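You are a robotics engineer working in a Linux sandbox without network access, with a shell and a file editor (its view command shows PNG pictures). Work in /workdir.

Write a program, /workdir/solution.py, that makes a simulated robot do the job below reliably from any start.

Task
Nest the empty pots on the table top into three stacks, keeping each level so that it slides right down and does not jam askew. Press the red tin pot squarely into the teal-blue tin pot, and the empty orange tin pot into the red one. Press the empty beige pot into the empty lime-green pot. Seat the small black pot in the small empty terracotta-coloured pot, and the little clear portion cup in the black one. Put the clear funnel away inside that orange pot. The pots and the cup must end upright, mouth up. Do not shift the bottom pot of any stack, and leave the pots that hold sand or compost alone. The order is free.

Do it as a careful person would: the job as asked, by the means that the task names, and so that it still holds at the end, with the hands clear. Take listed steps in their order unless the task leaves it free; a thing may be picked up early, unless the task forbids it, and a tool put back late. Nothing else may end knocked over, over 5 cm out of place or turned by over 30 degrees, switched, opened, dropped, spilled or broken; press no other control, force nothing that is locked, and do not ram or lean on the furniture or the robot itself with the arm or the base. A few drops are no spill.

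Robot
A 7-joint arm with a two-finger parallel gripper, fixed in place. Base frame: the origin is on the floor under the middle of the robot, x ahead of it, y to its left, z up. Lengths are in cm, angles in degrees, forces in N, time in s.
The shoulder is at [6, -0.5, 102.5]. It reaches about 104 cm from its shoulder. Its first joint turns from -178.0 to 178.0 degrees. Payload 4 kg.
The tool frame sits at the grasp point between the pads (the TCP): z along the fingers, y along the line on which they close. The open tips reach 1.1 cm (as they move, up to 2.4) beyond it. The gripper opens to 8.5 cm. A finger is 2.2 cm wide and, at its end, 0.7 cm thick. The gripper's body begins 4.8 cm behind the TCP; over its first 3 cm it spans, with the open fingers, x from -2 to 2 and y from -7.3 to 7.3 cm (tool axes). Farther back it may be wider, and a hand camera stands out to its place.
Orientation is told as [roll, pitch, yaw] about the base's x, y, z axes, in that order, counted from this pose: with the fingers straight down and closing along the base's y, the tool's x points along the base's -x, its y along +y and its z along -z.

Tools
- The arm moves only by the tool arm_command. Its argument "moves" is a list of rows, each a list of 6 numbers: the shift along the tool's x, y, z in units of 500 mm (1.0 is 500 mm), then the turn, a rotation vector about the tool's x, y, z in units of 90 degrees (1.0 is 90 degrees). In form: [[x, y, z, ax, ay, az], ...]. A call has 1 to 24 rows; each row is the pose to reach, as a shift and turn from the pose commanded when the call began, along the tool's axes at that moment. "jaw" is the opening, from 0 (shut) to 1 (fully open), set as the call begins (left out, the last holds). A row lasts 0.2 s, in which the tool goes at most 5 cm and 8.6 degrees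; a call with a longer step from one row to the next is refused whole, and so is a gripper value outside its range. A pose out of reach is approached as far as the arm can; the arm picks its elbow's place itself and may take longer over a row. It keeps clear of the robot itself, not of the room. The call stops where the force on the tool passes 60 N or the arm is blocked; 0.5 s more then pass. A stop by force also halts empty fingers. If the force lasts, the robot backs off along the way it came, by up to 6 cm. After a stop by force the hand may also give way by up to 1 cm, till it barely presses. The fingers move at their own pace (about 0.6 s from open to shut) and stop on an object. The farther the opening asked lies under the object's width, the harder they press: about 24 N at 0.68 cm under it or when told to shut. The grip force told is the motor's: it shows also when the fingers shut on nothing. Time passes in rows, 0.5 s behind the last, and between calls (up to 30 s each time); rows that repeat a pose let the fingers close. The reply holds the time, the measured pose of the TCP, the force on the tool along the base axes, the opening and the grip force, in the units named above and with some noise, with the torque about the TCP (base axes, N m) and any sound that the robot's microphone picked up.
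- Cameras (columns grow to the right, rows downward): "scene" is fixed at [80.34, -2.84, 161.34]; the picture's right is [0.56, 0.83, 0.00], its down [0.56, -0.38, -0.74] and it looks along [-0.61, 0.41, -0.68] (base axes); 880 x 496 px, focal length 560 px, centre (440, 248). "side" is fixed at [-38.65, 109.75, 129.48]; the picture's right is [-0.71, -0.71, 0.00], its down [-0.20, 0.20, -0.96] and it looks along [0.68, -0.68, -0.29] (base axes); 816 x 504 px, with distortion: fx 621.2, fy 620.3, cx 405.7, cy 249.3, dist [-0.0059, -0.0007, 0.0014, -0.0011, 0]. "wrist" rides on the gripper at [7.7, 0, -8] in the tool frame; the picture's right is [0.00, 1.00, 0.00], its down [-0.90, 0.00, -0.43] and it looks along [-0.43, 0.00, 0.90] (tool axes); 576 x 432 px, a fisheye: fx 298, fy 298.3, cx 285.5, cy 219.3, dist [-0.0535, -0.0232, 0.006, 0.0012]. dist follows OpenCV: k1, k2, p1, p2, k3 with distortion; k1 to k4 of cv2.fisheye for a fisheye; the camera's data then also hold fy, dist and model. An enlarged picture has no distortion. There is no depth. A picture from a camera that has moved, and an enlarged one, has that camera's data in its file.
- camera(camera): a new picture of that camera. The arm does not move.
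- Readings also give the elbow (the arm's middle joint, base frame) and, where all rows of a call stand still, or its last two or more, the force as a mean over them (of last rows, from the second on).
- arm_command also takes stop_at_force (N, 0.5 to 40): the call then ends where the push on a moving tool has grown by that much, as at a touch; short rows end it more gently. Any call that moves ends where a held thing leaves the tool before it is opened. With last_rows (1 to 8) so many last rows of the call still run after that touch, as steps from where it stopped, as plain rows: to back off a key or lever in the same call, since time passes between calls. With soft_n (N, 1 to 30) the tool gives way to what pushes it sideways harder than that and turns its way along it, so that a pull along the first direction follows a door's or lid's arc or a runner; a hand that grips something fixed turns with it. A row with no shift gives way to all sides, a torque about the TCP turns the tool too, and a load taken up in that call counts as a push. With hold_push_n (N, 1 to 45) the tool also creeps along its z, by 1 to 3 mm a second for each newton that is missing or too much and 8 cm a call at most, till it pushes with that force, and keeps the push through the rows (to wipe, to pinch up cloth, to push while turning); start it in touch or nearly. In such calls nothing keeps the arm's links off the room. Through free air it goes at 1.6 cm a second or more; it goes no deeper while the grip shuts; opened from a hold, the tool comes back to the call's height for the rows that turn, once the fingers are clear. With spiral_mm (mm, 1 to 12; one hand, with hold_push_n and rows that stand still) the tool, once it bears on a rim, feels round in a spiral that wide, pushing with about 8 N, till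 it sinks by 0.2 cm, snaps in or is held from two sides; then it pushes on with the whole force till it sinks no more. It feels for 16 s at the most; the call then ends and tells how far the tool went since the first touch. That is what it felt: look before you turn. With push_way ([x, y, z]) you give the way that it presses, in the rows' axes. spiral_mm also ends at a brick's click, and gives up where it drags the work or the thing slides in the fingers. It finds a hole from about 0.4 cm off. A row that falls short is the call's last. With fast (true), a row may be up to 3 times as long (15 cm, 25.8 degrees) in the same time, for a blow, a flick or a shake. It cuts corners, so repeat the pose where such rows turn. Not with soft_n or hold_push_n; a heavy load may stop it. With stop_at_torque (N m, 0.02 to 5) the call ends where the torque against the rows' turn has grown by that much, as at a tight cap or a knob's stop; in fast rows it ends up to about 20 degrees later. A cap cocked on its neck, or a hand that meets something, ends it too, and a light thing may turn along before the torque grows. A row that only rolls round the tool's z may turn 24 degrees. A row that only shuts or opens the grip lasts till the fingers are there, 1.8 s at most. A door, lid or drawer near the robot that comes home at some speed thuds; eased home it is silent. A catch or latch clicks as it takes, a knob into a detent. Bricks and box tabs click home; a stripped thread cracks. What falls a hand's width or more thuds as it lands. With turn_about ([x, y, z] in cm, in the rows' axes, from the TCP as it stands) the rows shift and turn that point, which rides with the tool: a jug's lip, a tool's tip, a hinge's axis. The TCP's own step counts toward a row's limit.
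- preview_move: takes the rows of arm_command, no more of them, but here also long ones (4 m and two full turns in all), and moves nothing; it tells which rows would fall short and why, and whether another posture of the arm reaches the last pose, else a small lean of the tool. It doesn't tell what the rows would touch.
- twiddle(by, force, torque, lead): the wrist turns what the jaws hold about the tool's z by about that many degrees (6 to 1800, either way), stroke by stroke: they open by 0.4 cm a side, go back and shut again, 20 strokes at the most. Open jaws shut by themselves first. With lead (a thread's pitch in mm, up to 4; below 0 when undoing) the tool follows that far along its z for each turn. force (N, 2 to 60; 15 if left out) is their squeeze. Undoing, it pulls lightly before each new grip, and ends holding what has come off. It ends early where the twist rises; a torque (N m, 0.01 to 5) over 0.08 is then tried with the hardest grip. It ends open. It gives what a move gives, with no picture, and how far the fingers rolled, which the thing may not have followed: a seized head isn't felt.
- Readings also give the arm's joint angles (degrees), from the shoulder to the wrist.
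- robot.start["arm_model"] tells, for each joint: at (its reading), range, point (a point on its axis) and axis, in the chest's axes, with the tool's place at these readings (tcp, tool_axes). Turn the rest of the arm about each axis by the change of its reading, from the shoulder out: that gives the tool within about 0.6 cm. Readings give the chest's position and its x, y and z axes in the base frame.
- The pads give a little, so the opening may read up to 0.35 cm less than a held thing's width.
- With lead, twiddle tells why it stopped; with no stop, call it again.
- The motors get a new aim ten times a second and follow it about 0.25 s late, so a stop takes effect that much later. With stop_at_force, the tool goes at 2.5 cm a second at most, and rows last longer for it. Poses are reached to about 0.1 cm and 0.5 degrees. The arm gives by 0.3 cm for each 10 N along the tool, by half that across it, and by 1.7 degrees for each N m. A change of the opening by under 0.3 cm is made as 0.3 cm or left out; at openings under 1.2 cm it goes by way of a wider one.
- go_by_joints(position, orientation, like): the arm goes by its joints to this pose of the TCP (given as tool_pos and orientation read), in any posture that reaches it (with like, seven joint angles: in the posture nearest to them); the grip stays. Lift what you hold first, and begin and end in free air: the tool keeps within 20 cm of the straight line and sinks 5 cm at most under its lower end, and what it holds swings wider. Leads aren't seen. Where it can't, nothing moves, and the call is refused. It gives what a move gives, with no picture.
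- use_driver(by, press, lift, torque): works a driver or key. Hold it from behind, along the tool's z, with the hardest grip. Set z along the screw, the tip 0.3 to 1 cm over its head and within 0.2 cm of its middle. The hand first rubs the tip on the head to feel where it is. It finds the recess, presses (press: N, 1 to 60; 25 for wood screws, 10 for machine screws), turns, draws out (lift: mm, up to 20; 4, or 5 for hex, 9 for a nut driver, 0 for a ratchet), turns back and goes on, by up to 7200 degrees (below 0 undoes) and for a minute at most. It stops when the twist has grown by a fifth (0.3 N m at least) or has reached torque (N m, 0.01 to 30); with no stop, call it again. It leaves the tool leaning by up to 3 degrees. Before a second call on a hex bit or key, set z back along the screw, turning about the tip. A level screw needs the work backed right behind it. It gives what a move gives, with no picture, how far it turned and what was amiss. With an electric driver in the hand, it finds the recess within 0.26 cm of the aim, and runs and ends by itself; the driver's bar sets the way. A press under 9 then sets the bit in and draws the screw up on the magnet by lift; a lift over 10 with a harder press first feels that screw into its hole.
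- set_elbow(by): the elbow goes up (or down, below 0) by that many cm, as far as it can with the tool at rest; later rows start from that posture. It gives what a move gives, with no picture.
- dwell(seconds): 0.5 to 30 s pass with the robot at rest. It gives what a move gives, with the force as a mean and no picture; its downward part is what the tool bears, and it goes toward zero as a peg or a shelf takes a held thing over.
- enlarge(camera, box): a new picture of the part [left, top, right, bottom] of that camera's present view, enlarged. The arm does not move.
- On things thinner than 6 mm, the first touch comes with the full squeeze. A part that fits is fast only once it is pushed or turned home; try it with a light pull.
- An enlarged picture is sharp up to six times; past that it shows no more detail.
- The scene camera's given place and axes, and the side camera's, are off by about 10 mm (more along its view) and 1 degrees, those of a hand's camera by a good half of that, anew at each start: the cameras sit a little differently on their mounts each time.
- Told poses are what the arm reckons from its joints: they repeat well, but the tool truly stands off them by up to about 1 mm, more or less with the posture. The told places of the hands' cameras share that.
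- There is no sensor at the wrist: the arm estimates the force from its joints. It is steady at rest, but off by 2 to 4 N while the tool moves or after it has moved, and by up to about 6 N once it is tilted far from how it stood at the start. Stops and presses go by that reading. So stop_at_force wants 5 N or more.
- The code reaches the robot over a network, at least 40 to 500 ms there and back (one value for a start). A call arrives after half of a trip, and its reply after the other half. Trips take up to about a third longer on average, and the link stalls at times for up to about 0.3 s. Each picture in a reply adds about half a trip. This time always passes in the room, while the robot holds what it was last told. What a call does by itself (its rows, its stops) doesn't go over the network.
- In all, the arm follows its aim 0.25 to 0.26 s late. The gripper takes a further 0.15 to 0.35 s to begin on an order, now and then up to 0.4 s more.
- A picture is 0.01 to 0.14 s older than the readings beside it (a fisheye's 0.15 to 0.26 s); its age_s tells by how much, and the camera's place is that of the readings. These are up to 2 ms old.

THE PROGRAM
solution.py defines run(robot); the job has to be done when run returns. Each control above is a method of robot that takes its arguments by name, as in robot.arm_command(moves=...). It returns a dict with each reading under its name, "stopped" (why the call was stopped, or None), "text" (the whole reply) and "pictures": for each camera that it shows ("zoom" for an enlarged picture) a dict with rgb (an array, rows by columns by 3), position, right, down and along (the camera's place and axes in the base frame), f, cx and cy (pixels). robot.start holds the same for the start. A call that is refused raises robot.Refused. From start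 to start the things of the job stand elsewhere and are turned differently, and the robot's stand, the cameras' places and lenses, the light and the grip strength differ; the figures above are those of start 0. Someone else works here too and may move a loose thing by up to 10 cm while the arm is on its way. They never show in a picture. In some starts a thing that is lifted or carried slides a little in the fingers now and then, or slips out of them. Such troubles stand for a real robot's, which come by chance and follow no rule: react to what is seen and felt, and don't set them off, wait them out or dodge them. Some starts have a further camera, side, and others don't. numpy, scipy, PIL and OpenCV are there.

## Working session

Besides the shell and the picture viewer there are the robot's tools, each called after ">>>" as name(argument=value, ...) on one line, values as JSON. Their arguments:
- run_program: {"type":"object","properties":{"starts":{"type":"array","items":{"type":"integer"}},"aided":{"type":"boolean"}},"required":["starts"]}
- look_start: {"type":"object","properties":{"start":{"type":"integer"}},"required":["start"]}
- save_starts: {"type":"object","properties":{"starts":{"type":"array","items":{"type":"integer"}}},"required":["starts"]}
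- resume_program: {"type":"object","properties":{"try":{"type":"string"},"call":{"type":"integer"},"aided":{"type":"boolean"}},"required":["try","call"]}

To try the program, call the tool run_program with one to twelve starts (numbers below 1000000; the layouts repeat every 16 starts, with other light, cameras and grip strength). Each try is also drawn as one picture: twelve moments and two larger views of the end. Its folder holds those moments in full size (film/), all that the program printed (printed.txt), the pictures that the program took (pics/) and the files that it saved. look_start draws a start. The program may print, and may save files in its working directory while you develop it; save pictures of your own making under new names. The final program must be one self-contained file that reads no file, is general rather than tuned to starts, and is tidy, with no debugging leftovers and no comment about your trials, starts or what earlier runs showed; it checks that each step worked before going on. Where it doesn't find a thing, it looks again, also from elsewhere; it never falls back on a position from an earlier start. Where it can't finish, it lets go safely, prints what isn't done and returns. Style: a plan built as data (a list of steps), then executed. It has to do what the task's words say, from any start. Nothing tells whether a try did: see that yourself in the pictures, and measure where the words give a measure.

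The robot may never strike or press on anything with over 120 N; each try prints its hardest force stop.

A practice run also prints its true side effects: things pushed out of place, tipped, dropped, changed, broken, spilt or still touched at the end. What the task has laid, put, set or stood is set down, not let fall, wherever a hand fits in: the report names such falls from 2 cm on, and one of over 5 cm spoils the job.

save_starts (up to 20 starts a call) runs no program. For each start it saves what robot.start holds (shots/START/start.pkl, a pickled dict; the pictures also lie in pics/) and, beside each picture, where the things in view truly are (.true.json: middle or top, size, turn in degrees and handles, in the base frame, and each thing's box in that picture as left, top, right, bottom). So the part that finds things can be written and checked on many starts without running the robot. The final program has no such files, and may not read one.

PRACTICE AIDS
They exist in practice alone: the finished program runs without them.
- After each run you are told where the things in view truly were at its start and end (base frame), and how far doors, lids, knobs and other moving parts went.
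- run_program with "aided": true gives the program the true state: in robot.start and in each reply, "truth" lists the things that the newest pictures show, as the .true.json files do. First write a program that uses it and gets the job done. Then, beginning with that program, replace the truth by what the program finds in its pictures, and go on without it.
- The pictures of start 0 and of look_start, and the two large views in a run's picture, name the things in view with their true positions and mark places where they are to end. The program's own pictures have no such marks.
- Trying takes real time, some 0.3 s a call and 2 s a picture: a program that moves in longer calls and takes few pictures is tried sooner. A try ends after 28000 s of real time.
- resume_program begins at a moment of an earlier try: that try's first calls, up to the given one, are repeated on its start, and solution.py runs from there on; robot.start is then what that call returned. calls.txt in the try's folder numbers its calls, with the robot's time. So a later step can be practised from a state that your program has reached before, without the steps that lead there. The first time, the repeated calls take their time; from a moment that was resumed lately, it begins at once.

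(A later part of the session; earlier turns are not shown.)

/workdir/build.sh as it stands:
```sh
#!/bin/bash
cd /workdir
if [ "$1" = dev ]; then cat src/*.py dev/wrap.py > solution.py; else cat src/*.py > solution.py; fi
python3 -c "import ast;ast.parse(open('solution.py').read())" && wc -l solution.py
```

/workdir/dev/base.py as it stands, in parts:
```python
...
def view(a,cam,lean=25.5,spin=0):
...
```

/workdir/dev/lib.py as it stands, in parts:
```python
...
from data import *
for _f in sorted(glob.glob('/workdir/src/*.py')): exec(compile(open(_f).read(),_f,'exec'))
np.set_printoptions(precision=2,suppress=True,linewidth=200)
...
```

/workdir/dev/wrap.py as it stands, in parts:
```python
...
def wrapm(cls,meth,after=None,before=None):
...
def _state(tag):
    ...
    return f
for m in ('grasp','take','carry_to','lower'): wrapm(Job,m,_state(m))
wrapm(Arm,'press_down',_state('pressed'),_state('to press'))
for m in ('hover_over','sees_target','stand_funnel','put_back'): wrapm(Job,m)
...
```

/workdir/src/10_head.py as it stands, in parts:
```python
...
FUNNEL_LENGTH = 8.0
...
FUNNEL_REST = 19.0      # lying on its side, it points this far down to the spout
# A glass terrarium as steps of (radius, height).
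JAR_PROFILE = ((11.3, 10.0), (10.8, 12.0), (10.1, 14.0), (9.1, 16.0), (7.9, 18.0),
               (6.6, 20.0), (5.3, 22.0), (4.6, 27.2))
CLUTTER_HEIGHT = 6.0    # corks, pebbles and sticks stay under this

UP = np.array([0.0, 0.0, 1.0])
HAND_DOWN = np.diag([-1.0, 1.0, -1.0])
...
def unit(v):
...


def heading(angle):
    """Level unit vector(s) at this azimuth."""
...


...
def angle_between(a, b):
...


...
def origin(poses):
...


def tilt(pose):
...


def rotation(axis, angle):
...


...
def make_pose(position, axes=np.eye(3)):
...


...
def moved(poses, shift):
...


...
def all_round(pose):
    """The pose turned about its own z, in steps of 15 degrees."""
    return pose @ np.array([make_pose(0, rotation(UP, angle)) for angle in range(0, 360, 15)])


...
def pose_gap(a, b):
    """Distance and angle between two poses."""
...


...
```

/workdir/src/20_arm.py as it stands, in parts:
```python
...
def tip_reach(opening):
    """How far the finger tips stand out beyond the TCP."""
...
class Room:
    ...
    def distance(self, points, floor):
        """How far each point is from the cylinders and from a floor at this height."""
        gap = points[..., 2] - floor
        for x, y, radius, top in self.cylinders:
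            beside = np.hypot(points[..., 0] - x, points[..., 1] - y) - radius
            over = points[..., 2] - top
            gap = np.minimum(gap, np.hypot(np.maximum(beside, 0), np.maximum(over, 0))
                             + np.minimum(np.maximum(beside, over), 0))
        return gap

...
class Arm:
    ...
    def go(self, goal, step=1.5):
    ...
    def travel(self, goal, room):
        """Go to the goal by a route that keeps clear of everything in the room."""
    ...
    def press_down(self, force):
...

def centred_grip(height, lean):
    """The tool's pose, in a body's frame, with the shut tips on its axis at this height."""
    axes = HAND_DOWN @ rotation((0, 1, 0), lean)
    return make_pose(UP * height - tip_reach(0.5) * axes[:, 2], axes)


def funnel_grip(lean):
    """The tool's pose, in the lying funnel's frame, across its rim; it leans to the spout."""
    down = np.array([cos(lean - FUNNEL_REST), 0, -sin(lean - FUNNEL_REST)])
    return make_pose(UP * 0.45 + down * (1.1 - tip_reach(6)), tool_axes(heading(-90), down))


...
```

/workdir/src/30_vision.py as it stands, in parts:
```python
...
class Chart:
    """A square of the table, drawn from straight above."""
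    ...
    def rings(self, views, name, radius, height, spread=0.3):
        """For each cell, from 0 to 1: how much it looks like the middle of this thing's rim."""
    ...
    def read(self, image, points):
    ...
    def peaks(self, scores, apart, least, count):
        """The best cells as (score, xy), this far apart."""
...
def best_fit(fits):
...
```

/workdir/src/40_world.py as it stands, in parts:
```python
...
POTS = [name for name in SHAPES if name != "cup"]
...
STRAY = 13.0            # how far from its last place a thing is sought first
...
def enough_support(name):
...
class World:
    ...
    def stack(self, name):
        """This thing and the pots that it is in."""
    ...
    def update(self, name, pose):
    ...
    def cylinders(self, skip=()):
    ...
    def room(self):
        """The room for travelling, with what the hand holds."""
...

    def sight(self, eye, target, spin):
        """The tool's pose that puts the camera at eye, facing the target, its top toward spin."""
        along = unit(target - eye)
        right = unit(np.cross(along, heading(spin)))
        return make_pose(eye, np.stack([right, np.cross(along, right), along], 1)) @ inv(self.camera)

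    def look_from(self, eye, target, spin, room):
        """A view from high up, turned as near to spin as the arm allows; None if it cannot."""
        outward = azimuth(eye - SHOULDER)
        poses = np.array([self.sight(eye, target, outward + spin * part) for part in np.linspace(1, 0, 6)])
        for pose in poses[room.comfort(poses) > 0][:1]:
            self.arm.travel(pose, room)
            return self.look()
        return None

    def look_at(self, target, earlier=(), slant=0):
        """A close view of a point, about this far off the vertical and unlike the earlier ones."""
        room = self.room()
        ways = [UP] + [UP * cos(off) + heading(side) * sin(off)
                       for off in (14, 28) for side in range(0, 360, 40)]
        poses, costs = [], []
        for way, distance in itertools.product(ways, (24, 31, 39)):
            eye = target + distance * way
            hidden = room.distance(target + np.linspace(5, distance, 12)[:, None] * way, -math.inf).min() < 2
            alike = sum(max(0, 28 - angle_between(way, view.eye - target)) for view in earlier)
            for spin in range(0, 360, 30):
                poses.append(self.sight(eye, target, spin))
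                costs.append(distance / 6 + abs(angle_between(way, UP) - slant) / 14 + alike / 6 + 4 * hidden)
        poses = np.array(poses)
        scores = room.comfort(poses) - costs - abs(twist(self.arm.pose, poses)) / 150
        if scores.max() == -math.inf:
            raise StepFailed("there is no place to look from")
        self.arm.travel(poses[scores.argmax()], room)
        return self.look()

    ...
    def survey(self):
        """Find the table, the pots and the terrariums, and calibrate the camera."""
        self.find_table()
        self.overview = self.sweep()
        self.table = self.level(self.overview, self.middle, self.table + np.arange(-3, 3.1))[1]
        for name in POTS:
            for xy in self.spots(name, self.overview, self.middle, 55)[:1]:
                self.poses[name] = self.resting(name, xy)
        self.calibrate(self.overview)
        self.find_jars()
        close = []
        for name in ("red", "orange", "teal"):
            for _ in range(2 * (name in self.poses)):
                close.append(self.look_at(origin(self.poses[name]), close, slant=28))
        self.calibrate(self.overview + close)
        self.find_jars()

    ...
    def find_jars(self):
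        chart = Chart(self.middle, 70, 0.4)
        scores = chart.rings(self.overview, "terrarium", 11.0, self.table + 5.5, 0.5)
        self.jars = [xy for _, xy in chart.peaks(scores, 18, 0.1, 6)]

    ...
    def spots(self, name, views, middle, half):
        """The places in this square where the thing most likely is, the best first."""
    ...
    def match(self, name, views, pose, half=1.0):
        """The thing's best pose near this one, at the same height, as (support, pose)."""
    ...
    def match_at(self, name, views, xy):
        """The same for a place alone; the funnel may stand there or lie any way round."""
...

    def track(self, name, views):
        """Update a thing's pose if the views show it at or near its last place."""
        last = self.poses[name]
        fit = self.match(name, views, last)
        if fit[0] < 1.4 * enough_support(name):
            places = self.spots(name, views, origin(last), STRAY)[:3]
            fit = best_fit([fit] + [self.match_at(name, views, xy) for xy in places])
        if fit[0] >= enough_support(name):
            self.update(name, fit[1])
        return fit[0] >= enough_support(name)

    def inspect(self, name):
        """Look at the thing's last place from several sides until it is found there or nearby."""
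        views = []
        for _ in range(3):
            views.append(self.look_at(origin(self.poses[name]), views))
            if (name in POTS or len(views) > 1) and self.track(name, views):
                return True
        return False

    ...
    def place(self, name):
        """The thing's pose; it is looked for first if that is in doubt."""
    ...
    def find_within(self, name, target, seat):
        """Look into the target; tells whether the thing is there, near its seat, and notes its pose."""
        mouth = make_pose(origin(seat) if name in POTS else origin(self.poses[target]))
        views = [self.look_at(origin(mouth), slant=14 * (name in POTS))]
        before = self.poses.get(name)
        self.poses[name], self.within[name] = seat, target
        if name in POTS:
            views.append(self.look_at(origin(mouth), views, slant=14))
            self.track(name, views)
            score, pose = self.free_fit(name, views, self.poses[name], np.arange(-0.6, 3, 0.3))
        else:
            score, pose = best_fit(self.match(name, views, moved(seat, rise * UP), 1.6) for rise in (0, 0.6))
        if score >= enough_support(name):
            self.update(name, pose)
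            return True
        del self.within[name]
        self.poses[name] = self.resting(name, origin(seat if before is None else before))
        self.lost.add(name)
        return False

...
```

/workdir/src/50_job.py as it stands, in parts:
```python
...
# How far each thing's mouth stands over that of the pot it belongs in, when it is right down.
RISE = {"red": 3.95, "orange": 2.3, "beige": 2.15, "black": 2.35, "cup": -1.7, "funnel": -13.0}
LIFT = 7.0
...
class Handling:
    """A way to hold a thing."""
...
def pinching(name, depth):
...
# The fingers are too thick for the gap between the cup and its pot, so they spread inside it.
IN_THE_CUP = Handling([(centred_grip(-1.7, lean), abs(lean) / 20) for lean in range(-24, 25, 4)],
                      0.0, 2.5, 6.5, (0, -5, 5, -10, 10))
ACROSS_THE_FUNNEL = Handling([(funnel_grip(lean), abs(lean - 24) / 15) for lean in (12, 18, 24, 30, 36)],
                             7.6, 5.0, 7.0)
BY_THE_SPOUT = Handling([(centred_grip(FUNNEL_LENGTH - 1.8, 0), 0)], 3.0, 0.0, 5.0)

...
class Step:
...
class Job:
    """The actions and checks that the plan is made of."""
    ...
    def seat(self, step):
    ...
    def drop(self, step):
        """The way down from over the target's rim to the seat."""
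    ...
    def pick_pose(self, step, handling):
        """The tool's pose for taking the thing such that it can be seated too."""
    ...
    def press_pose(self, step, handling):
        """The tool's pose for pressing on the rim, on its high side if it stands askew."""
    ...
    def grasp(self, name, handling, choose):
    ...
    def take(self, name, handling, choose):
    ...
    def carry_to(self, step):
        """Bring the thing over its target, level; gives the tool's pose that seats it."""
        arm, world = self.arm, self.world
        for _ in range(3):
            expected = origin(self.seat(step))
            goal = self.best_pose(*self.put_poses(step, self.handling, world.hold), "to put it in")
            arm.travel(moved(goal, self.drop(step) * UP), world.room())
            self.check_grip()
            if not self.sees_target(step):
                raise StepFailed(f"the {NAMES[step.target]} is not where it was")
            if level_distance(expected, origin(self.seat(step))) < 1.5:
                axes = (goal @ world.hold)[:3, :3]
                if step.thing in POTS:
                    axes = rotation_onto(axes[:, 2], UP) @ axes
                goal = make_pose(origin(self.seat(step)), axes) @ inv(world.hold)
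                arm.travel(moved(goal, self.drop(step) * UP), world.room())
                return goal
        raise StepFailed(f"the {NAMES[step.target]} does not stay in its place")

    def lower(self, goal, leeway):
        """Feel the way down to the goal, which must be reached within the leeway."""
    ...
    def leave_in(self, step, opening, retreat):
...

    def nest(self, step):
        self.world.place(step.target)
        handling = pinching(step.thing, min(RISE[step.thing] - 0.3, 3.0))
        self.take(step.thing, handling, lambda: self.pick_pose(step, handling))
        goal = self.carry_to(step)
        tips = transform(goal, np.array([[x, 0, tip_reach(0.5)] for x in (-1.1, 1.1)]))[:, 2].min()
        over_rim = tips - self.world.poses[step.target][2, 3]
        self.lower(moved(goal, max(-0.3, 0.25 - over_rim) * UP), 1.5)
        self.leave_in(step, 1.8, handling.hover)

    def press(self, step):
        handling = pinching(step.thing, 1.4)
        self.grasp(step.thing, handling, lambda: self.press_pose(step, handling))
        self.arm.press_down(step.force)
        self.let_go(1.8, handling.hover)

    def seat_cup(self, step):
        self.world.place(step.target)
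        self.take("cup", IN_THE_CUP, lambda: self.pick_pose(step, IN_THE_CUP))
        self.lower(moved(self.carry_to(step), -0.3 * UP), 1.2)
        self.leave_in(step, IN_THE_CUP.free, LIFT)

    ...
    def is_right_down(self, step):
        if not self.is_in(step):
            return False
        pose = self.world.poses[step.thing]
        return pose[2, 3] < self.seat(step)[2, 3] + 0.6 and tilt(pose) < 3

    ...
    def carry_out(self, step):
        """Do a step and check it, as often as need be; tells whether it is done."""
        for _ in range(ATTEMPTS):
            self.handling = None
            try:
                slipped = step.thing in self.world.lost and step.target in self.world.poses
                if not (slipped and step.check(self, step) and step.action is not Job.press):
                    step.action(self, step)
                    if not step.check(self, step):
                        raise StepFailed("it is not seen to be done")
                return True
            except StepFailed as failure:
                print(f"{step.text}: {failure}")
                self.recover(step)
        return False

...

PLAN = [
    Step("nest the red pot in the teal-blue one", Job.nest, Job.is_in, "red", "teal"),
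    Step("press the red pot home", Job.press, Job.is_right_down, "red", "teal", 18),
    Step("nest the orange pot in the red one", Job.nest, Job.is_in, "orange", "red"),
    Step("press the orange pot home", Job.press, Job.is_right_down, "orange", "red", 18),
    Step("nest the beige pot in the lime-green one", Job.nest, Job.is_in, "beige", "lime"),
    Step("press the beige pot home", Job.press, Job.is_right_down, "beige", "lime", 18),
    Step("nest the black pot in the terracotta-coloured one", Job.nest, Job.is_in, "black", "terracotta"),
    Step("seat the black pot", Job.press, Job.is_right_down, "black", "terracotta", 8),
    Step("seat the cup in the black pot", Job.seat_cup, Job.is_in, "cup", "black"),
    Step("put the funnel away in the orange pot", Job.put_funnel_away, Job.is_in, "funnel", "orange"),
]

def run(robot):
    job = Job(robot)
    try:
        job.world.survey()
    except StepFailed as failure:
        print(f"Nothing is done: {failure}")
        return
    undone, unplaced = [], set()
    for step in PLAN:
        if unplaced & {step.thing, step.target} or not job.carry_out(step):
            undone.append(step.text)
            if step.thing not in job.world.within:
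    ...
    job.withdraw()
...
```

View /workdir/v/a.png

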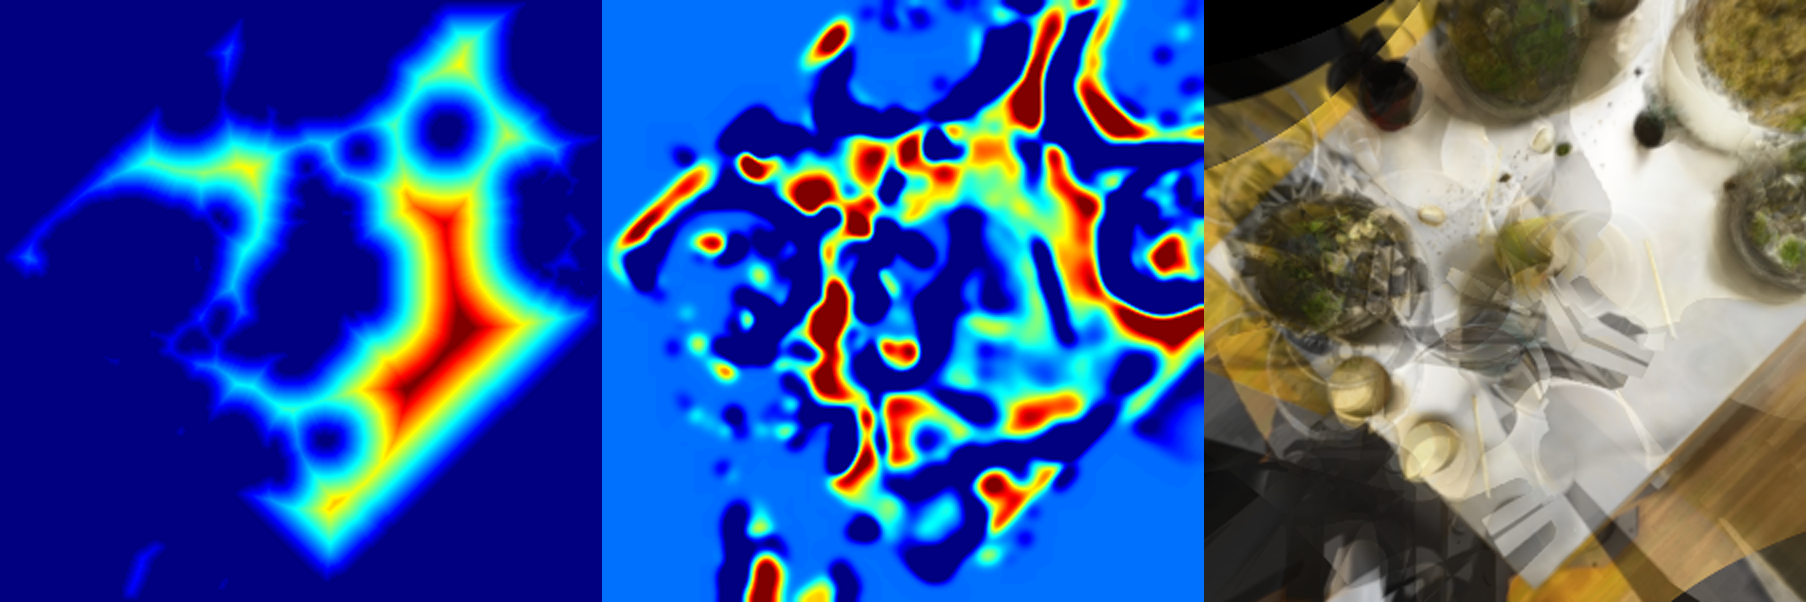

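View /workdir/v/b.png

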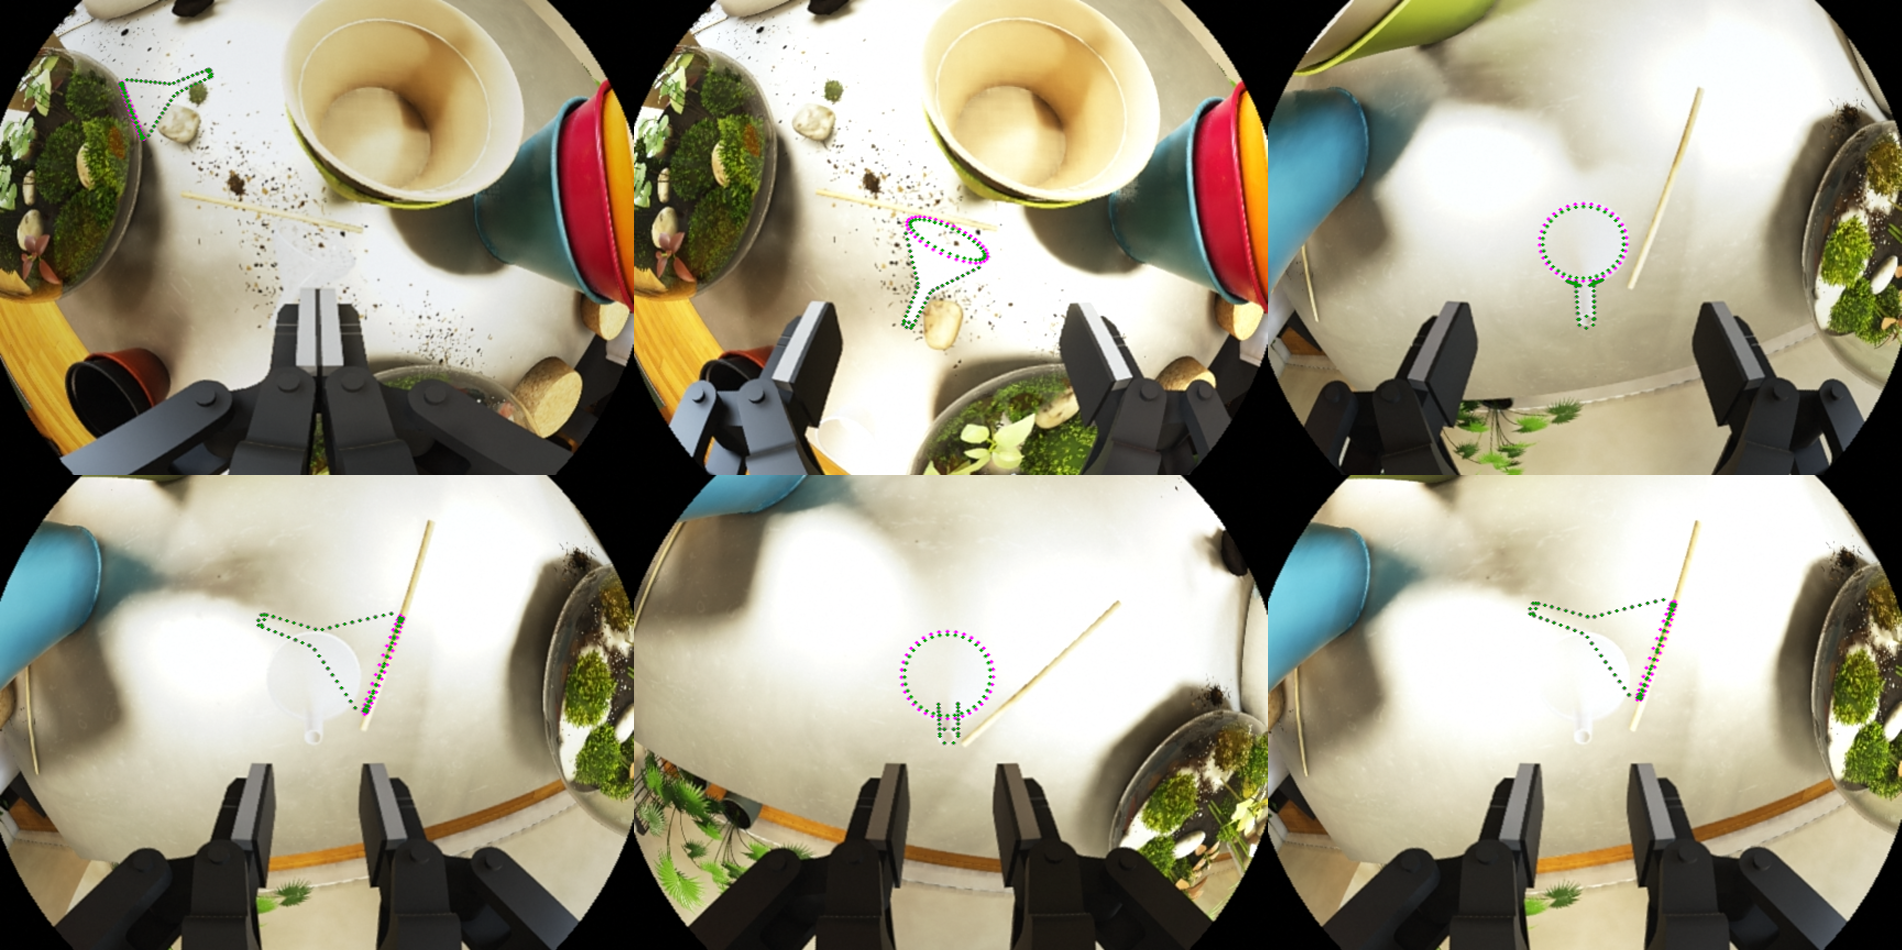

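```bash
cd /workdir && python3 - <<'E'
def sub(p,*pairs):
    s=open(p).read()
    for a,b in zip(pairs[::2],pairs[1::2]):
        assert a in s,(p,a); s=s.replace(a,b)
    open(p,'w').write(s)
def between(p,a,b,new):
    s=open(p).read(); i=s.index(a); j=s.index(b,i) if b else len(s); open(p,'w').write(s[:i]+new+s[j:])
open('dev/ed.py','w').write('''def sub(p,*pairs):
    s=open(p).read()
    for a,b in zip(pairs[::2],pairs[1::2]):
        assert a in s,(p,a); s=s.replace(a,b)
    open(p,'w').write(s)
def between(p,a,b,new):
    s=open(p).read(); i=s.index(a); j=s.index(b,i) if b else len(s); open(p,'w').write(s[:i]+new+s[j:])
H,A,V,W,J=('/workdir/src/'+n for n in ('10_head.py','20_arm.py','30_vision.py','40_world.py','50_job.py'))
''')
H,A,V,W,J=('/workdir/src/'+n for n in ('10_head.py','20_arm.py','30_vision.py','40_world.py','50_job.py'))
between(H,'# A glass terrarium','CLUTTER_HEIGHT','''# A glass terrarium as steps of (radius, top).
JAR_PROFILE = ((11.3, 9), (11.1, 10), (10.8, 11), (10.5, 12), (10.1, 13), (9.6, 14), (9.1, 15), (8.5, 16),
               (7.9, 17), (7.3, 18), (6.6, 20), (5.3, 22), (4.6, 27.2))
''')
sub(H,'in steps of 15 degrees','in steps of 10 degrees','range(0, 360, 15)])','range(0, 360, 10)])')
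sub(A,'''        gap = points[..., 2] - floor
        for x, y, radius, top in self.cylinders:
''','''        gap = points[..., 2] - floor
        flat = points.reshape(-1, 3)
        off = norm(self.cylinders[:, :2] - np.clip(self.cylinders[:, :2], flat.min(0)[:2], flat.max(0)[:2]), axis=1)
        for x, y, radius, top in self.cylinders[off < self.cylinders[:, 2] + 10]:
''','"""How far each point is from the cylinders and from a floor at this height."""','"""How far each point is from the nearby cylinders and from a floor at this height."""')
between(A,'def centred_grip','def funnel_grip','''def centred_grip(height, lean=0.0, roll=0.0):
    """The tool's pose, in a body's frame, with the shut tips on its axis at this height."""
    axes = HAND_DOWN @ rotation((1, 0, 0), roll) @ rotation((0, 1, 0), lean)
    return make_pose(UP * height - tip_reach(0.5) * axes[:, 2], axes)


''')
between(W,'    def sight(self','    def look_from','''    def sight(self, eye, target, spin):
        """The tool's pose with the camera at eye, the target above the fingers and its top toward spin."""
        along = unit(target - eye)
        right = unit(np.cross(along, heading(spin)))
        along = rotation(right, -8) @ along
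        return make_pose(eye, np.stack([right, np.cross(along, right), along], 1)) @ inv(self.camera)

''')
sub(W,'for off in (14, 28) for side in range(0, 360, 40)]','for off in (18, 36) for side in range(0, 360, 40)]',
 'alike = sum(max(0, 28 - angle_between(way, view.eye - target)) for view in earlier)','alike = sum(max(0, 20 + slant - angle_between(way, view.eye - target)) for view in earlier)',
 '/ 14 + alike / 6','/ 12 + alike / 6','close, slant=28)','close, slant=36)',
 '''        chart = Chart(self.middle, 70, 0.4)
        scores = chart.rings(self.overview, "terrarium", 11.0, self.table + 5.5, 0.5)
        self.jars = [xy for _, xy in chart.peaks(scores, 18, 0.1, 6)]''','''        chart = Chart(self.middle, 66, 0.3)
        scores = chart.rings(self.overview, "terrarium", 11.15, self.table + 7, 0.35)
        self.jars = [xy for _, xy in chart.peaks(scores, 18, 0.12, 6)]''',
 'slant=14 * (name in POTS))]','slant=36 * (name in POTS))]','views, slant=14))','views, slant=36))')
between(W,'    def track(self','    def inspect','''    def track(self, name, views):
        """Update a thing's pose if the views show it at or near its last place."""
        last = self.poses[name]
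        score, pose = self.match(name, views, last)
        if score < 1.4 * enough_support(name) and (name in POTS or len(views) > 1):
            places = self.spots(name, views, origin(last), STRAY)[:3]
            score, pose = best_fit([(score, pose)] + [self.match_at(name, views, xy) for xy in places])
        if score >= enough_support(name):
            self.update(name, pose)
        return score >= enough_support(name)

''')
sub(J,'RISE = {"red": 3.95, "orange": 2.3, "beige": 2.15, "black": 2.35,','RISE = {"red": 3.9, "orange": 2.2, "beige": 2.2, "black": 2.3,',
'''IN_THE_CUP = Handling([(centred_grip(-1.7, lean), abs(lean) / 20) for lean in range(-24, 25, 4)],
''','''IN_THE_CUP = Handling([(centred_grip(-1.8, lean, roll), abs(lean) / 20 + abs(roll) / 10)
                       for lean in range(-24, 25, 4) for roll in (0, -5, 5)],
''','centred_grip(FUNNEL_LENGTH - 1.8, 0), 0)','centred_grip(FUNNEL_LENGTH - 1.8), 0)',
'''                arm.travel(moved(goal, self.drop(step) * UP), world.room())
                return goal''','''                over = moved(goal, self.drop(step) * UP)
                if pose_gap(arm.pose, over)[0] > 3:
                    arm.travel(over, world.room())
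                else:
                    arm.go(over)
                return goal''')
between(J,'    def nest(self','    def seat_cup','''    def nest(self, step):
        """Carry a pot into its target and press it home; if it is in already, press it again."""
        if step.thing in self.world.within:
            handling = pinching(step.thing, 1.4)
            self.grasp(step.thing, handling, lambda: self.press_pose(step, handling))
        else:
            self.world.place(step.target)
            # The outer finger has to stay above the target's rim.
            handling = pinching(step.thing, min(RISE[step.thing] - 0.4, 3.0))
            self.take(step.thing, handling, lambda: self.pick_pose(step, handling))
            self.lower(self.carry_to(step), 1.5)
        self.arm.press_down(step.force)
        self.leave_in(step, 1.8, handling.hover)

''')
sub(J,'''        return pose[2, 3] < self.seat(step)[2, 3] + 0.6 and tilt(pose) < 3''','''        return pose[2, 3] < self.seat(step)[2, 3] + 1.0 and tilt(pose) < 5''',
''' and step.action is not Job.press):''','''):''')
between(J,'PLAN = [','def run(','''PLAN = [
    Step("press the red pot into the teal-blue one", Job.nest, Job.is_right_down, "red", "teal", 18),
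    Step("press the orange pot into the red one", Job.nest, Job.is_right_down, "orange", "red", 18),
    Step("press the beige pot into the lime-green one", Job.nest, Job.is_right_down, "beige", "lime", 18),
    Step("seat the black pot in the terracotta one", Job.nest, Job.is_right_down, "black", "terracotta", 8),
    Step("seat the cup in the black pot", Job.seat_cup, Job.is_in, "cup", "black"),
    Step("put the funnel away in the orange pot", Job.put_funnel_away, Job.is_in, "funnel", "orange"),
]


''')
sub('dev/wrap.py',"for m in ('grasp','take','carry_to','lower')","for m in ('grasp','take','carry_to','lower')",
"wrapm(Arm,'press_down',_state('pressed'),_state('to press'))","wrapm(Arm,'press_down',_state('pressed'))\nwrapm(Arm,'set_jaw',lambda s,r,w: 'let_go' in TAG[-1] and _state('opened')(s)); wrapm(Job,'let_go')")
E
./build.sh dev
```

```text
1544 solution.py
```

>>> run_program(starts=[0,3,9,15], aided=true)

```text
start 0: the program ran to its end; ended at 599 s after 315 calls; force stops 0; side effects: none; picture: runs/011_start0/film.png
truly, at the start (base frame, cm): tin plant pot middle [47.5, 45.4, 91.7], turned -25.0 degrees; tin plant pot middle [26.2, 40.3, 91.6], turned 135.0 degrees; tin plant pot middle [37.5, 22.7, 91.6], turned 44.0 degrees; fibre plant pot middle [46.4, 61.7, 90.3], turned 135.0 degrees; fibre plant pot middle [31.8, 55.9, 90.5], turned 135.0 degrees; spare nursery pot middle [61.5, 43.1, 88.1], turned 135.0 degrees; spare nursery pot middle [11.6, 76.2, 88.1], turned -43.0 degrees; portion cup middle [7.8, 68.6, 87.1], turned 135.0 degrees; funnel middle [20.9, 61.8, 86.6], turned 100.0 degrees; planting stick middle [25.3, 26.2, 85.2], turned 99.0 degrees; cork stopper middle [17.8, 26.2, 87.2], turned -175.0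 degrees
truly, at the end (base frame, cm): tin plant pot middle [25.8, 40.5, 95.4], turned -25.0 degrees; tin plant pot middle [25.7, 40.5, 91.6], turned 132.0 degrees; tin plant pot middle [25.8, 40.5, 97.7], turned 29.0 degrees; fibre plant pot middle [46.4, 61.7, 90.3], turned 135.0 degrees; fibre plant pot middle [31.8, 55.9, 90.5], turned 135.0 degrees; spare nursery pot middle [11.7, 76.2, 90.4], turned 172.0 degrees; spare nursery pot middle [11.7, 76.2, 88.1], turned -42.0 degrees; portion cup middle [12.0, 76.4, 89.8], turned 41.0 degrees; funnel middle [25.9, 40.5, 95.4], turned -67.0 degrees; cork stopper middle [17.8, 26.2, 87.2], turned -175.0 degrees; planting stick middle [25.3, 26.2, 85.2], turned 99.0 degrees; cork stopper middle [7.3, 35.0, 87.2], turned 135.0 degrees; pebble middle [12.5, 52.3, 90.9], turned -57.0 degrees; terrarium middle [4.3, 52.5, 98.5], turned 135.0 degrees; pebble middle [3.3, 55.1, 91.0], turned -176.0 degrees
press the orange pot into the red one: the arm fell short of its aim
press the orange pot into the red one: the arm fell short of its aim
press the orange pot into the red one: the arm fell short of its aim
press the orange pot into the red one: the arm fell short of its aim
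press the orange pot into the red one: the arm fell short of its aim
press the beige pot into the lime-green one: the hand has no room to take it
press the beige pot into the lime-green one: the arm fell short of its aim
press the beige pot into the lime-green one: the arm fell short of its aim
press the beige pot into the lime-green one: the arm fell short of its aim
press the beige pot into the lime-green one: the arm fell short of its aim
Not done: press the orange pot into the red one; press the beige pot into the lime-green one

start 3: the program ran to its end; ended at 19 s after 10 calls; force stops 0; side effects: none; picture: runs/011_start3/film.png
truly, at the start (base frame, cm): tin plant pot middle [47.5, 38.4, 91.7], turned -25.0 degrees; tin plant pot middle [26.2, 33.2, 91.6], turned 135.0 degrees; tin plant pot middle [40.2, 21.8, 91.6], turned 127.0 degrees; fibre plant pot middle [46.4, 54.7, 90.3], turned 135.0 degrees; fibre plant pot middle [31.8, 48.8, 90.5], turned 135.0 degrees; spare nursery pot middle [61.5, 36.1, 88.1], turned 135.0 degrees; spare nursery pot middle [14.8, 67.2, 88.1], turned 135.0 degrees; portion cup middle [7.8, 61.5, 87.1], turned 135.0 degrees; funnel middle [20.9, 54.7, 86.6], turned 100.0 degrees; cork stopper middle [17.8, 19.1, 87.2], turned -175.0 degrees; planting stick middle [25.3, 19.1, 85.2], turned 99.0 degrees; pebble middle [12.5, 45.2, 90.9], turned -57.0 degrees; cork stopper middle [7.3, 27.9, 87.2], turned 135.0 degrees; terrarium middle [4.3, 45.4, 98.5], turned 135.0 degrees; pebble middle [3.3, 48.0, 91.0], turned -176.0 degrees
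truly, at the end (base frame, cm): tin plant pot middle [47.5, 38.4, 91.7], turned -25.0 degrees; tin plant pot middle [26.2, 33.2, 91.6], turned 135.0 degrees; tin plant pot middle [40.2, 21.8, 91.6], turned 127.0 degrees; fibre plant pot middle [46.4, 54.7, 90.3], turned 135.0 degrees; fibre plant pot middle [31.8, 48.8, 90.5], turned 135.0 degrees; spare nursery pot middle [61.5, 36.1, 88.1], turned 135.0 degrees; spare nursery pot middle [14.8, 67.2, 88.1], turned 135.0 degrees; portion cup middle [7.8, 61.5, 87.1], turned 135.0 degrees; funnel middle [20.9, 54.7, 86.6], turned 100.0 degrees; pebble middle [12.5, 45.2, 90.9], turned -57.0 degrees; terrarium middle [4.3, 45.4, 98.5], turned 135.0 degrees; pebble middle [3.3, 48.0, 91.0], turned -176.0 degrees; cork stopper middle [7.3, 27.9, 87.2], turned 135.0 degrees; pebble middle [17.7, 53.6, 85.9], turned 173.0 degrees; cork stopper middle [17.8, 19.1, 87.2], turned -175.0 degrees
Nothing is done: the arm fell short of its aim

start 9: the program ran to its end; ended at 771 s after 441 calls; force stops 0; side effects: store pot was not pressed home; picture: runs/011_start9/film.png
truly, at the start (base frame, cm): tin plant pot middle [54.5, 38.4, 91.7], turned -25.0 degrees; tin plant pot middle [33.2, 33.2, 91.6], turned 135.0 degrees; tin plant pot middle [47.5, 17.5, 91.6], turned -37.0 degrees; fibre plant pot middle [53.4, 54.7, 90.3], turned 135.0 degrees; fibre plant pot middle [38.9, 48.8, 90.5], turned 135.0 degrees; spare nursery pot middle [68.6, 36.1, 88.1], turned 135.0 degrees; spare nursery pot middle [20.0, 68.4, 88.1], turned 133.0 degrees; portion cup middle [14.8, 61.5, 87.1], turned 135.0 degrees; funnel middle [28.0, 54.7, 86.6], turned 100.0 degrees; cork stopper middle [24.8,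 19.1, 87.2], turned -175.0 degrees; planting stick middle [32.4, 19.1, 85.2], turned 99.0 degrees; cork stopper middle [14.4, 27.9, 87.2], turned 135.0 degrees; pebble middle [19.5, 45.2, 90.9], turned -57.0 degrees; terrarium middle [11.4, 45.4, 98.5], turned 135.0 degrees
truly, at the end (base frame, cm): tin plant pot middle [33.0, 33.2, 95.4], turned -27.0 degrees; tin plant pot middle [33.0, 33.2, 91.6], turned 136.0 degrees; tin plant pot middle [33.0, 33.2, 98.3], turned -69.0 degrees; fibre plant pot middle [38.8, 48.8, 93.0], turned 63.0 degrees; fibre plant pot middle [38.8, 48.8, 90.5], turned 136.0 degrees; spare nursery pot middle [20.3, 68.5, 90.3], turned 163.0 degrees; spare nursery pot middle [20.3, 68.5, 88.1], turned 132.0 degrees; portion cup middle [20.2, 68.4, 89.7], turned -35.0 degrees; funnel middle [54.7, 38.4, 89.0], turned -8.0 degrees; pebble middle [19.5, 45.2, 90.9], turned -57.0 degrees; terrarium middle [11.4, 45.4, 98.5], turned 135.0 degrees; pebble middle [10.4, 48.0, 91.0], turned -176.0 degrees; cork stopper middle [14.4, 27.9, 87.2], turned 135.0 degrees; cork stopper middle [24.8, 19.1, 87.2], turned -175.0 degrees; planting stick middle [32.4, 19.1, 85.2], turned 99.0 degrees; pebble middle [24.8, 53.6, 85.9], turned 173.0 degrees
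seat the black pot in the terracotta one: it does not slide down
seat the black pot in the terracotta one: it is not between the fingers
put the funnel away in the orange pot: the hand has no room to take it
put the funnel away in the orange pot: it does not stand
put the funnel away in the orange pot: the hand has no room to take it
put the funnel away in the orange pot: the funnel is not to be seen
put the funnel away in the orange pot: the hand has no room to take it
Not done: put the funnel away in the orange pot

start 15: the program ran to its end; ended at 1175 s after 596 calls; force stops 0; side effects: none; picture: runs/011_start15/film.png
truly, at the start (base frame, cm): tin plant pot middle [60.7, -1.4, 91.7], turned -70.0 degrees; tin plant pot middle [42.0, 10.0, 91.6], turned 90.0 degrees; tin plant pot middle [39.3, -10.3, 91.6], turned 105.0 degrees; fibre plant pot middle [71.4, 10.9, 90.3], turned 90.0 degrees; fibre plant pot middle [57.0, 17.0, 90.5], turned 90.0 degrees; spare nursery pot middle [64.1, -15.9, 88.1], turned 98.0 degrees; spare nursery pot middle [58.0, 42.0, 88.1], turned 90.0 degrees; portion cup middle [49.0, 43.0, 87.1], turned 90.0 degrees; funnel middle [53.5, 28.9, 86.6], turned 55.0 degrees; planting stick middle [31.4, 0.6, 85.2], turned 54.0 degrees; cork stopper middle [26.1, 6.0, 87.2], turned 140.0 degrees
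truly, at the end (base frame, cm): tin plant pot middle [42.0, 10.3, 95.4], turned -70.0 degrees; tin plant pot middle [42.0, 10.2, 91.6], turned 89.0 degrees; tin plant pot middle [42.0, 10.3, 98.2], turned 102.0 degrees; fibre plant pot middle [57.0, 17.1, 93.2], turned 160.0 degrees; fibre plant pot middle [57.0, 17.1, 90.5], turned 90.0 degrees; spare nursery pot middle [57.2, 42.4, 90.5], turned 110.0 degrees; spare nursery pot middle [57.2, 42.4, 88.1], turned 91.0 degrees; portion cup middle [57.4, 42.5, 89.9], turned -80.0 degrees; funnel middle [59.7, -1.4, 89.0], turned -58.0 degrees; cork stopper middle [26.1, 6.0, 87.2], turned 140.0 degrees; pebble middle [40.8, 28.2, 90.9], turned -102.0 degrees; planting stick middle [31.4, 0.6, 85.2], turned 54.0 degrees; cork stopper middle [24.9, 19.6, 87.2], turned 90.0 degrees; terrarium middle [35.2, 34.1, 98.5], turned 90.0 degrees; pebble middle [36.3, 36.6, 91.0], turned 139.0 degrees; pebble middle [50.4, 30.4, 85.9], turned 128.0 degrees
put the funnel away in the orange pot: the arm fell short of its aim
put the funnel away in the orange pot: the funnel is not to be seen
put the funnel away in the orange pot: the funnel is not to be seen
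put the funnel away in the orange pot: the hand has no room to take it
put the funnel away in the orange pot: the hand has no room to take it
Not done: put the funnel away in the orange pot
```

```bash
cd /workdir && cut -c1-175 runs/011_start9/log.txt | sed -n '15,112p'; echo; cut -c1-250 runs/011_start3/log.txt; grep -n "!!" runs/011_start0/log.txt | head -8 | cut -c1-250
```

```text
  91.1 #15    == STEP press the red pot into the teal-blue one
  96.5 #15       pose to take it score 11.46 of 184 at [49.31, 35.3, 98.04] tilt 6.8
  99.8 #16       track red 1 True [0.63] [54.45, 38.32, 98.6] err [-0.05, -0.08, 0.2] tilt 0.0/0
 106.0 #17      track red 1 True [0.6] [54.42, 38.27, 98.6] err [-0.08, -0.13, 0.2] tilt 0.0/0
 108.0 #17     grasp z 97.99 F [-0.2, 2.6, 1.1] w 0.53 29.7 
 111.3 #18      free red 1 0.64 shift [0.46, 0.06, -0.21] err [0.2, -0.05, -0.05] tilt 0.6/1
 111.3 #18    take z 104.99 F [-1.9, 0.2, 0.8] w 0.53 29.6 err [0.2, -0.05, -0.05] tilt 0.6/1
 111.3 #18     pose to put it in score 5.73 of 33 at [27.68, 30.17, 101.89] tilt 6.85
 117.1 #19       free red 1 0.59 shift [-0.0, -0.03, 0.04] err [0.18, -0.1, 0.08] tilt 0.4/1
 117.1 #19      track teal 1 True [0.51] [33.06, 33.17, 98.4] err [-0.14, -0.03, 0.2] tilt 0.0/0
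 118.3 #19    carry_to z 112.79 F [-0.6, 1.9, 2.3] w 0.53 29.7 err [0.19, -0.03, 0.03] tilt 0.4/1
 126.9 #19    lower z 101.81 F [-2.3, 0.8, 2.2] w 0.53 30.2 err [0.13, -0.12, 0.03] tilt 0.4/0
 129.4 #19    pressed z 101.64 F [-5.4, -2.1, 16.5] w 0.53 30.2 err [0.12, 0.01, -0.0] tilt 0.5/0
 132.1 #19     opened z 101.66 F [-2.2, 1.2, 1.0] w 1.8 0.1 err [0.1, -0.03, 0.01] tilt 0.4/0
 144.4 #21     track red 2 True [0.67] [32.97, 33.15, 102.3] err [-0.03, -0.05, 0.1] tilt 0.0/0
 144.4 #21     free red 2 0.66 shift [-0.06, -0.02, 0.05] err [-0.01, -0.07, 0.15] tilt 0.6/0
 144.4 #21    within red True [0.67] rise 3.95 off 0.15 err [-0.01, -0.07, 0.15] tilt 0.6/0
 144.4 #21   ==> True cpu 17
 144.4 #21    == STEP press the orange pot into the red one
 146.5 #21       pose to take it score 11.46 of 320 at [53.16, 19.62, 99.03] tilt 6.8
 150.1 #22       track orange 1 True [0.51] [47.58, 17.56, 98.4] err [0.08, 0.06, 0.2] tilt 0.0/0
 155.5 #23      track orange 1 True [0.55] [47.58, 17.59, 98.4] err [0.08, 0.09, 0.2] tilt 0.0/0
 157.5 #23     grasp z 99.13 F [-0.7, 1.1, 1.3] w 0.48 29.1 
 160.7 #24      free orange 1 0.54 shift [-0.25, 0.06, -0.13] err [-0.09, 0.0, 0.02] tilt 0.1/1
 160.7 #24    take z 106.11 F [-1.9, 0.0, -0.4] w 0.48 29.0 err [-0.09, 0.0, 0.02] tilt 0.1/1
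 160.7 #24     pose to put it in score 5.73 of 26 at [39.01, 31.86, 105.44] tilt 6.79
 167.2 #25       free orange 1 0.5 shift [-0.01, -0.01, 0.09] err [-0.06, 0.03, 0.15] tilt 0.5/1
 167.2 #25      track red 1 True [0.55] [33.03, 33.17, 102.35] err [0.1, -0.03, 0.15] tilt 0.6/0
 168.4 #25    carry_to z 117.85 F [-1.4, 0.5, -1.1] w 0.48 29.1 err [-0.03, 0.0, 0.2] tilt 0.2/1
 178.2 #25     !! arm_command   [-2.4, -0.3, 1.7]
 178.2 #25    lower z 105.76 F [-2.4, -0.3, 1.7] w 0.48 29.4 err [-0.03, -0.06, 0.15] tilt 0.4/0
 180.8 #25    pressed z 105.66 F [-2.2, -1.7, 16.3] w 0.48 29.3 err [0.07, -0.04, 0.04] tilt 0.3/1
 183.0 #25     opened z 105.68 F [-0.9, -0.5, 2.2] w 1.8 0.0 err [0.07, -0.04, 0.07] tilt 0.4/0
 195.2 #27     track orange 2 True [0.43] [33.2, 33.08, 104.55] err [0.2, -0.12, -0.35] tilt 0.0/0
 195.2 #27     free orange 2 0.58 shift [-0.21, 0.09, 0.58] err [-0.03, -0.08, 0.23] tilt 0.5/0
 195.2 #27    within orange True [0.43] rise 2.78 off 0.05 err [-0.03, -0.08, 0.23] tilt 0.5/0
 195.2 #27   ==> True cpu 18
 195.2 #27    == STEP press the beige pot into the lime-green one
 197.1 #27       pose to take it score 11.24 of 100 at [51.37, 49.27, 96.43] tilt 7.5
 204.8 #28       track beige 1 True [0.51] [53.38, 54.63, 95.8] err [-0.02, -0.07, 0.2] tilt 0.0/0
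 210.3 #29      track beige 1 True [0.5] [53.33, 54.5, 95.8] err [-0.07, -0.2, 0.2] tilt 0.0/0
 212.8 #29     grasp z 96.49 F [-0.8, 1.2, 0.3] w 0.29 27.1 
 216.0 #30      free beige 1 0.51 shift [0.24, 0.32, -0.29] err [0.06, 0.15, -0.02] tilt 0.2/1
 216.0 #30    take z 103.48 F [-0.8, -0.3, 3.5] w 0.29 27.3 err [0.06, 0.15, -0.02] tilt 0.2/1
 216.0 #30     pose to put it in score 5.73 of 14 at [33.02, 48.84, 99.37] tilt 7.68
 222.8 #31       free beige 1 0.56 shift [-0.15, -0.03, 0.08] err [0.05, 0.01, 0.08] tilt 0.6/1
 222.8 #31      track lime 1 True [0.52] [38.8, 48.64, 96.2] err [-0.1, -0.16, 0.2] tilt 0.0/0
 224.1 #31    carry_to z 109.23 F [-1.2, 0.8, 1.6] w 0.29 26.4 err [0.06, -0.08, 0.06] tilt 0.1/1
 232.0 #31    lower z 99.28 F [0.4, 0.7, -0.7] w 0.29 26.9 err [0.04, -0.09, 0.01] tilt 0.2/1
 234.6 #31    pressed z 99.05 F [-2.4, -1.1, 16.3] w 0.29 27.2 err [-0.04, 0.01, -0.07] tilt 0.7/1
 236.6 #31     opened z 99.01 F [0.6, 1.2, 1.2] w 1.8 0.2 err [0.0, -0.02, -0.11] tilt 0.7/0
 248.0 #33     track beige 2 True [0.45] [38.84, 48.68, 98.4] err [0.04, -0.12, 0.1] tilt 0.0/0
 248.0 #33     free beige 2 0.46 shift [-0.02, -0.02, -0.04] err [0.09, -0.05, 0.06] tilt 1.2/0
 248.0 #33    within beige True [0.45] rise 2.16 off 0.03 err [0.09, -0.05, 0.06] tilt 1.2/0
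 248.0 #33   ==> True cpu 20
 248.0 #33    == STEP seat the black pot in the terracotta one
 250.3 #33       pose to take it score 11.43 of 120 at [64.88, 35.34, 91.93] tilt 8.0
 254.4 #34       track black 1 True [0.62] [68.46, 36.02, 91.4] err [-0.14, -0.08, 0.2] tilt 0.0/0
 259.9 #35      track black 1 True [0.5] [68.47, 36.05, 91.4] err [-0.13, -0.05, 0.2] tilt 0.0/0
 261.9 #35     grasp z 92.03 F [0.0, 0.9, 6.0] w 0.55 30.6 
 265.1 #36      free black 1 0.52 shift [0.61, -0.29, -0.82] err [0.66, -0.31, -0.73] tilt 2.6/2
 265.1 #36    take z 98.93 F [0.0, 0.6, 3.4] w 0.55 30.0 err [0.66, -0.31, -0.73] tilt 2.6/2
 265.1 #36     pose to put it in score 5.73 of 13 at [16.68, 65.83, 95.27] tilt 6.94
 276.4 #37       free black 1 0.39 shift [0.03, 0.01, -0.2] err [0.81, 0.08, -0.88] tilt 0.3/4
 276.4 #37      track terracotta 1 True [0.6] [19.9, 68.3, 91.4] err [-0.1, -0.1, 0.2] tilt 0.0/0
 277.8 #37    carry_to z 100.87 F [-0.7, 1.1, 1.3] w 0.55 30.8 err [0.82, 0.06, -0.9] tilt 0.4/4
 280.8 #37     !! arm_command   [-1.6, -0.3, 0.5]
 280.8 #37     RECOVER <run_path>.StepFailed: it does not slide down
 286.6 #37      !! arm_command   [-1.5, 0.7, 3.2]
 297.8 #39     track black 2 False [0.14, 0.23, 0.07, 0.05] [19.9, 68.3, 93.7] err [-0.8, -0.1, -1.9] tilt 0.0/25
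 297.8 #39     free black 2 0.35 shift [1.45, 0.2, 1.1] err [-0.02, 0.67, -0.68] tilt 16.5/25
 297.8 #39    within black True [0.05, 0.07] rise 3.4 off 1.46 err [-0.02, 0.67, -0.68] tilt 16.5/25
 299.6 #39      pose to press it score 9.68 of 129 at [17.69, 69.29, 96.87] tilt 14.39
 304.5 #40      track black 1 True [0.37, 0.34, 0.13, 0.12] [21.72, 68.09, 94.79] err [0.36, 0.26, -0.68] tilt 16.5/25
 309.7 #41     track black 1 True [0.22, 0.41, 0.14, 0.09] [19.73, 68.61, 94.79] err [-0.57, 0.21, 1.19] tilt 0.0/1
 309.7 #41     RECOVER <run_path>.StepFailed: it is not between the fingers
 327.8 #43     track black 2 True [0.59] [20.2, 68.27, 93.7] err [-0.1, -0.13, 0.1] tilt 0.0/1
 327.8 #43     free black 2 0.61 shift [-0.0, 0.03, -0.1] err [-0.15, -0.11, -0.01] tilt 1.0/1
 327.8 #43    within black True [0.59] rise 2.2 off 0.57 err [-0.15, -0.11, -0.01] tilt 1.0/1
 327.8 #43   ==> True cpu 24
 327.8 #43    == STEP seat the cup in the black pot
 329.9 #43        locate cup
 329.9 #43        spots cup [[14.86, 61.5], [16.06, 28.5], [77.56, -6.6], [85.66, 2.7]]
 337.4 #45         track cup 2 True [0.47] [14.78, 61.46, 89.4] err [-0.02, -0.04, 0.2] tilt 0.0/0
 337.4 #45       pose to take it score 9.31 of 169 at [15.04, 61.68, 90.01] tilt 8.0
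 341.5 #46       track cup 1 True [0.56] [14.81, 61.49, 89.4] err [0.01, -0.01, 0.2] tilt 0.0/0
 348.8 #46     grasp z 90.03 F [-1.6, 0.2, 4.9] w 2.52 0.0 
 350.9 #46    take z 96.98 F [0.5, 2.0, 1.6] w 2.52 0.0 err [-0.07, -0.1, 0.15] tilt 0.1/1
 350.9 #46     pose to put it in score 5.26 of 46 at [19.91, 67.97, 92.53] tilt 8.0
 368.6 #47      track black 1 True [0.55] [20.27, 68.41, 93.59] err [-0.09, 0.01, -0.01] tilt 1.0/1
 369.8 #47    carry_to z 99.97 F [0.0, 0.1, 3.1] w 2.52 0.0 err [0.08, 0.1, 0.14] tilt 0.1/1
 376.2 #47    lower z 92.54 F [-2.4, 0.7, 6.3] w 2.52 0.1 err [0.08, 0.06, 0.11] tilt 0.1/1
 378.5 #47     opened z 92.17 F [-1.1, 0.2, 2.0] w 0.0 25.2 err [0.06, 0.06, -0.26] tilt 0.1/1
 389.6 #48    within cup True [0.66, 0.71] rise -1.1 off 0.15 err [-0.06, -0.08, 0.69] tilt 0.0/1
 389.6 #48   ==> True cpu 27
 389.6 #48    == STEP put the funnel away in the orange pot
 389.6 #48     sweep
 429.5 #56     locate funnel

89: 405.8 #36     !! arm_command   [1.2, -1.5, 1.0]
```

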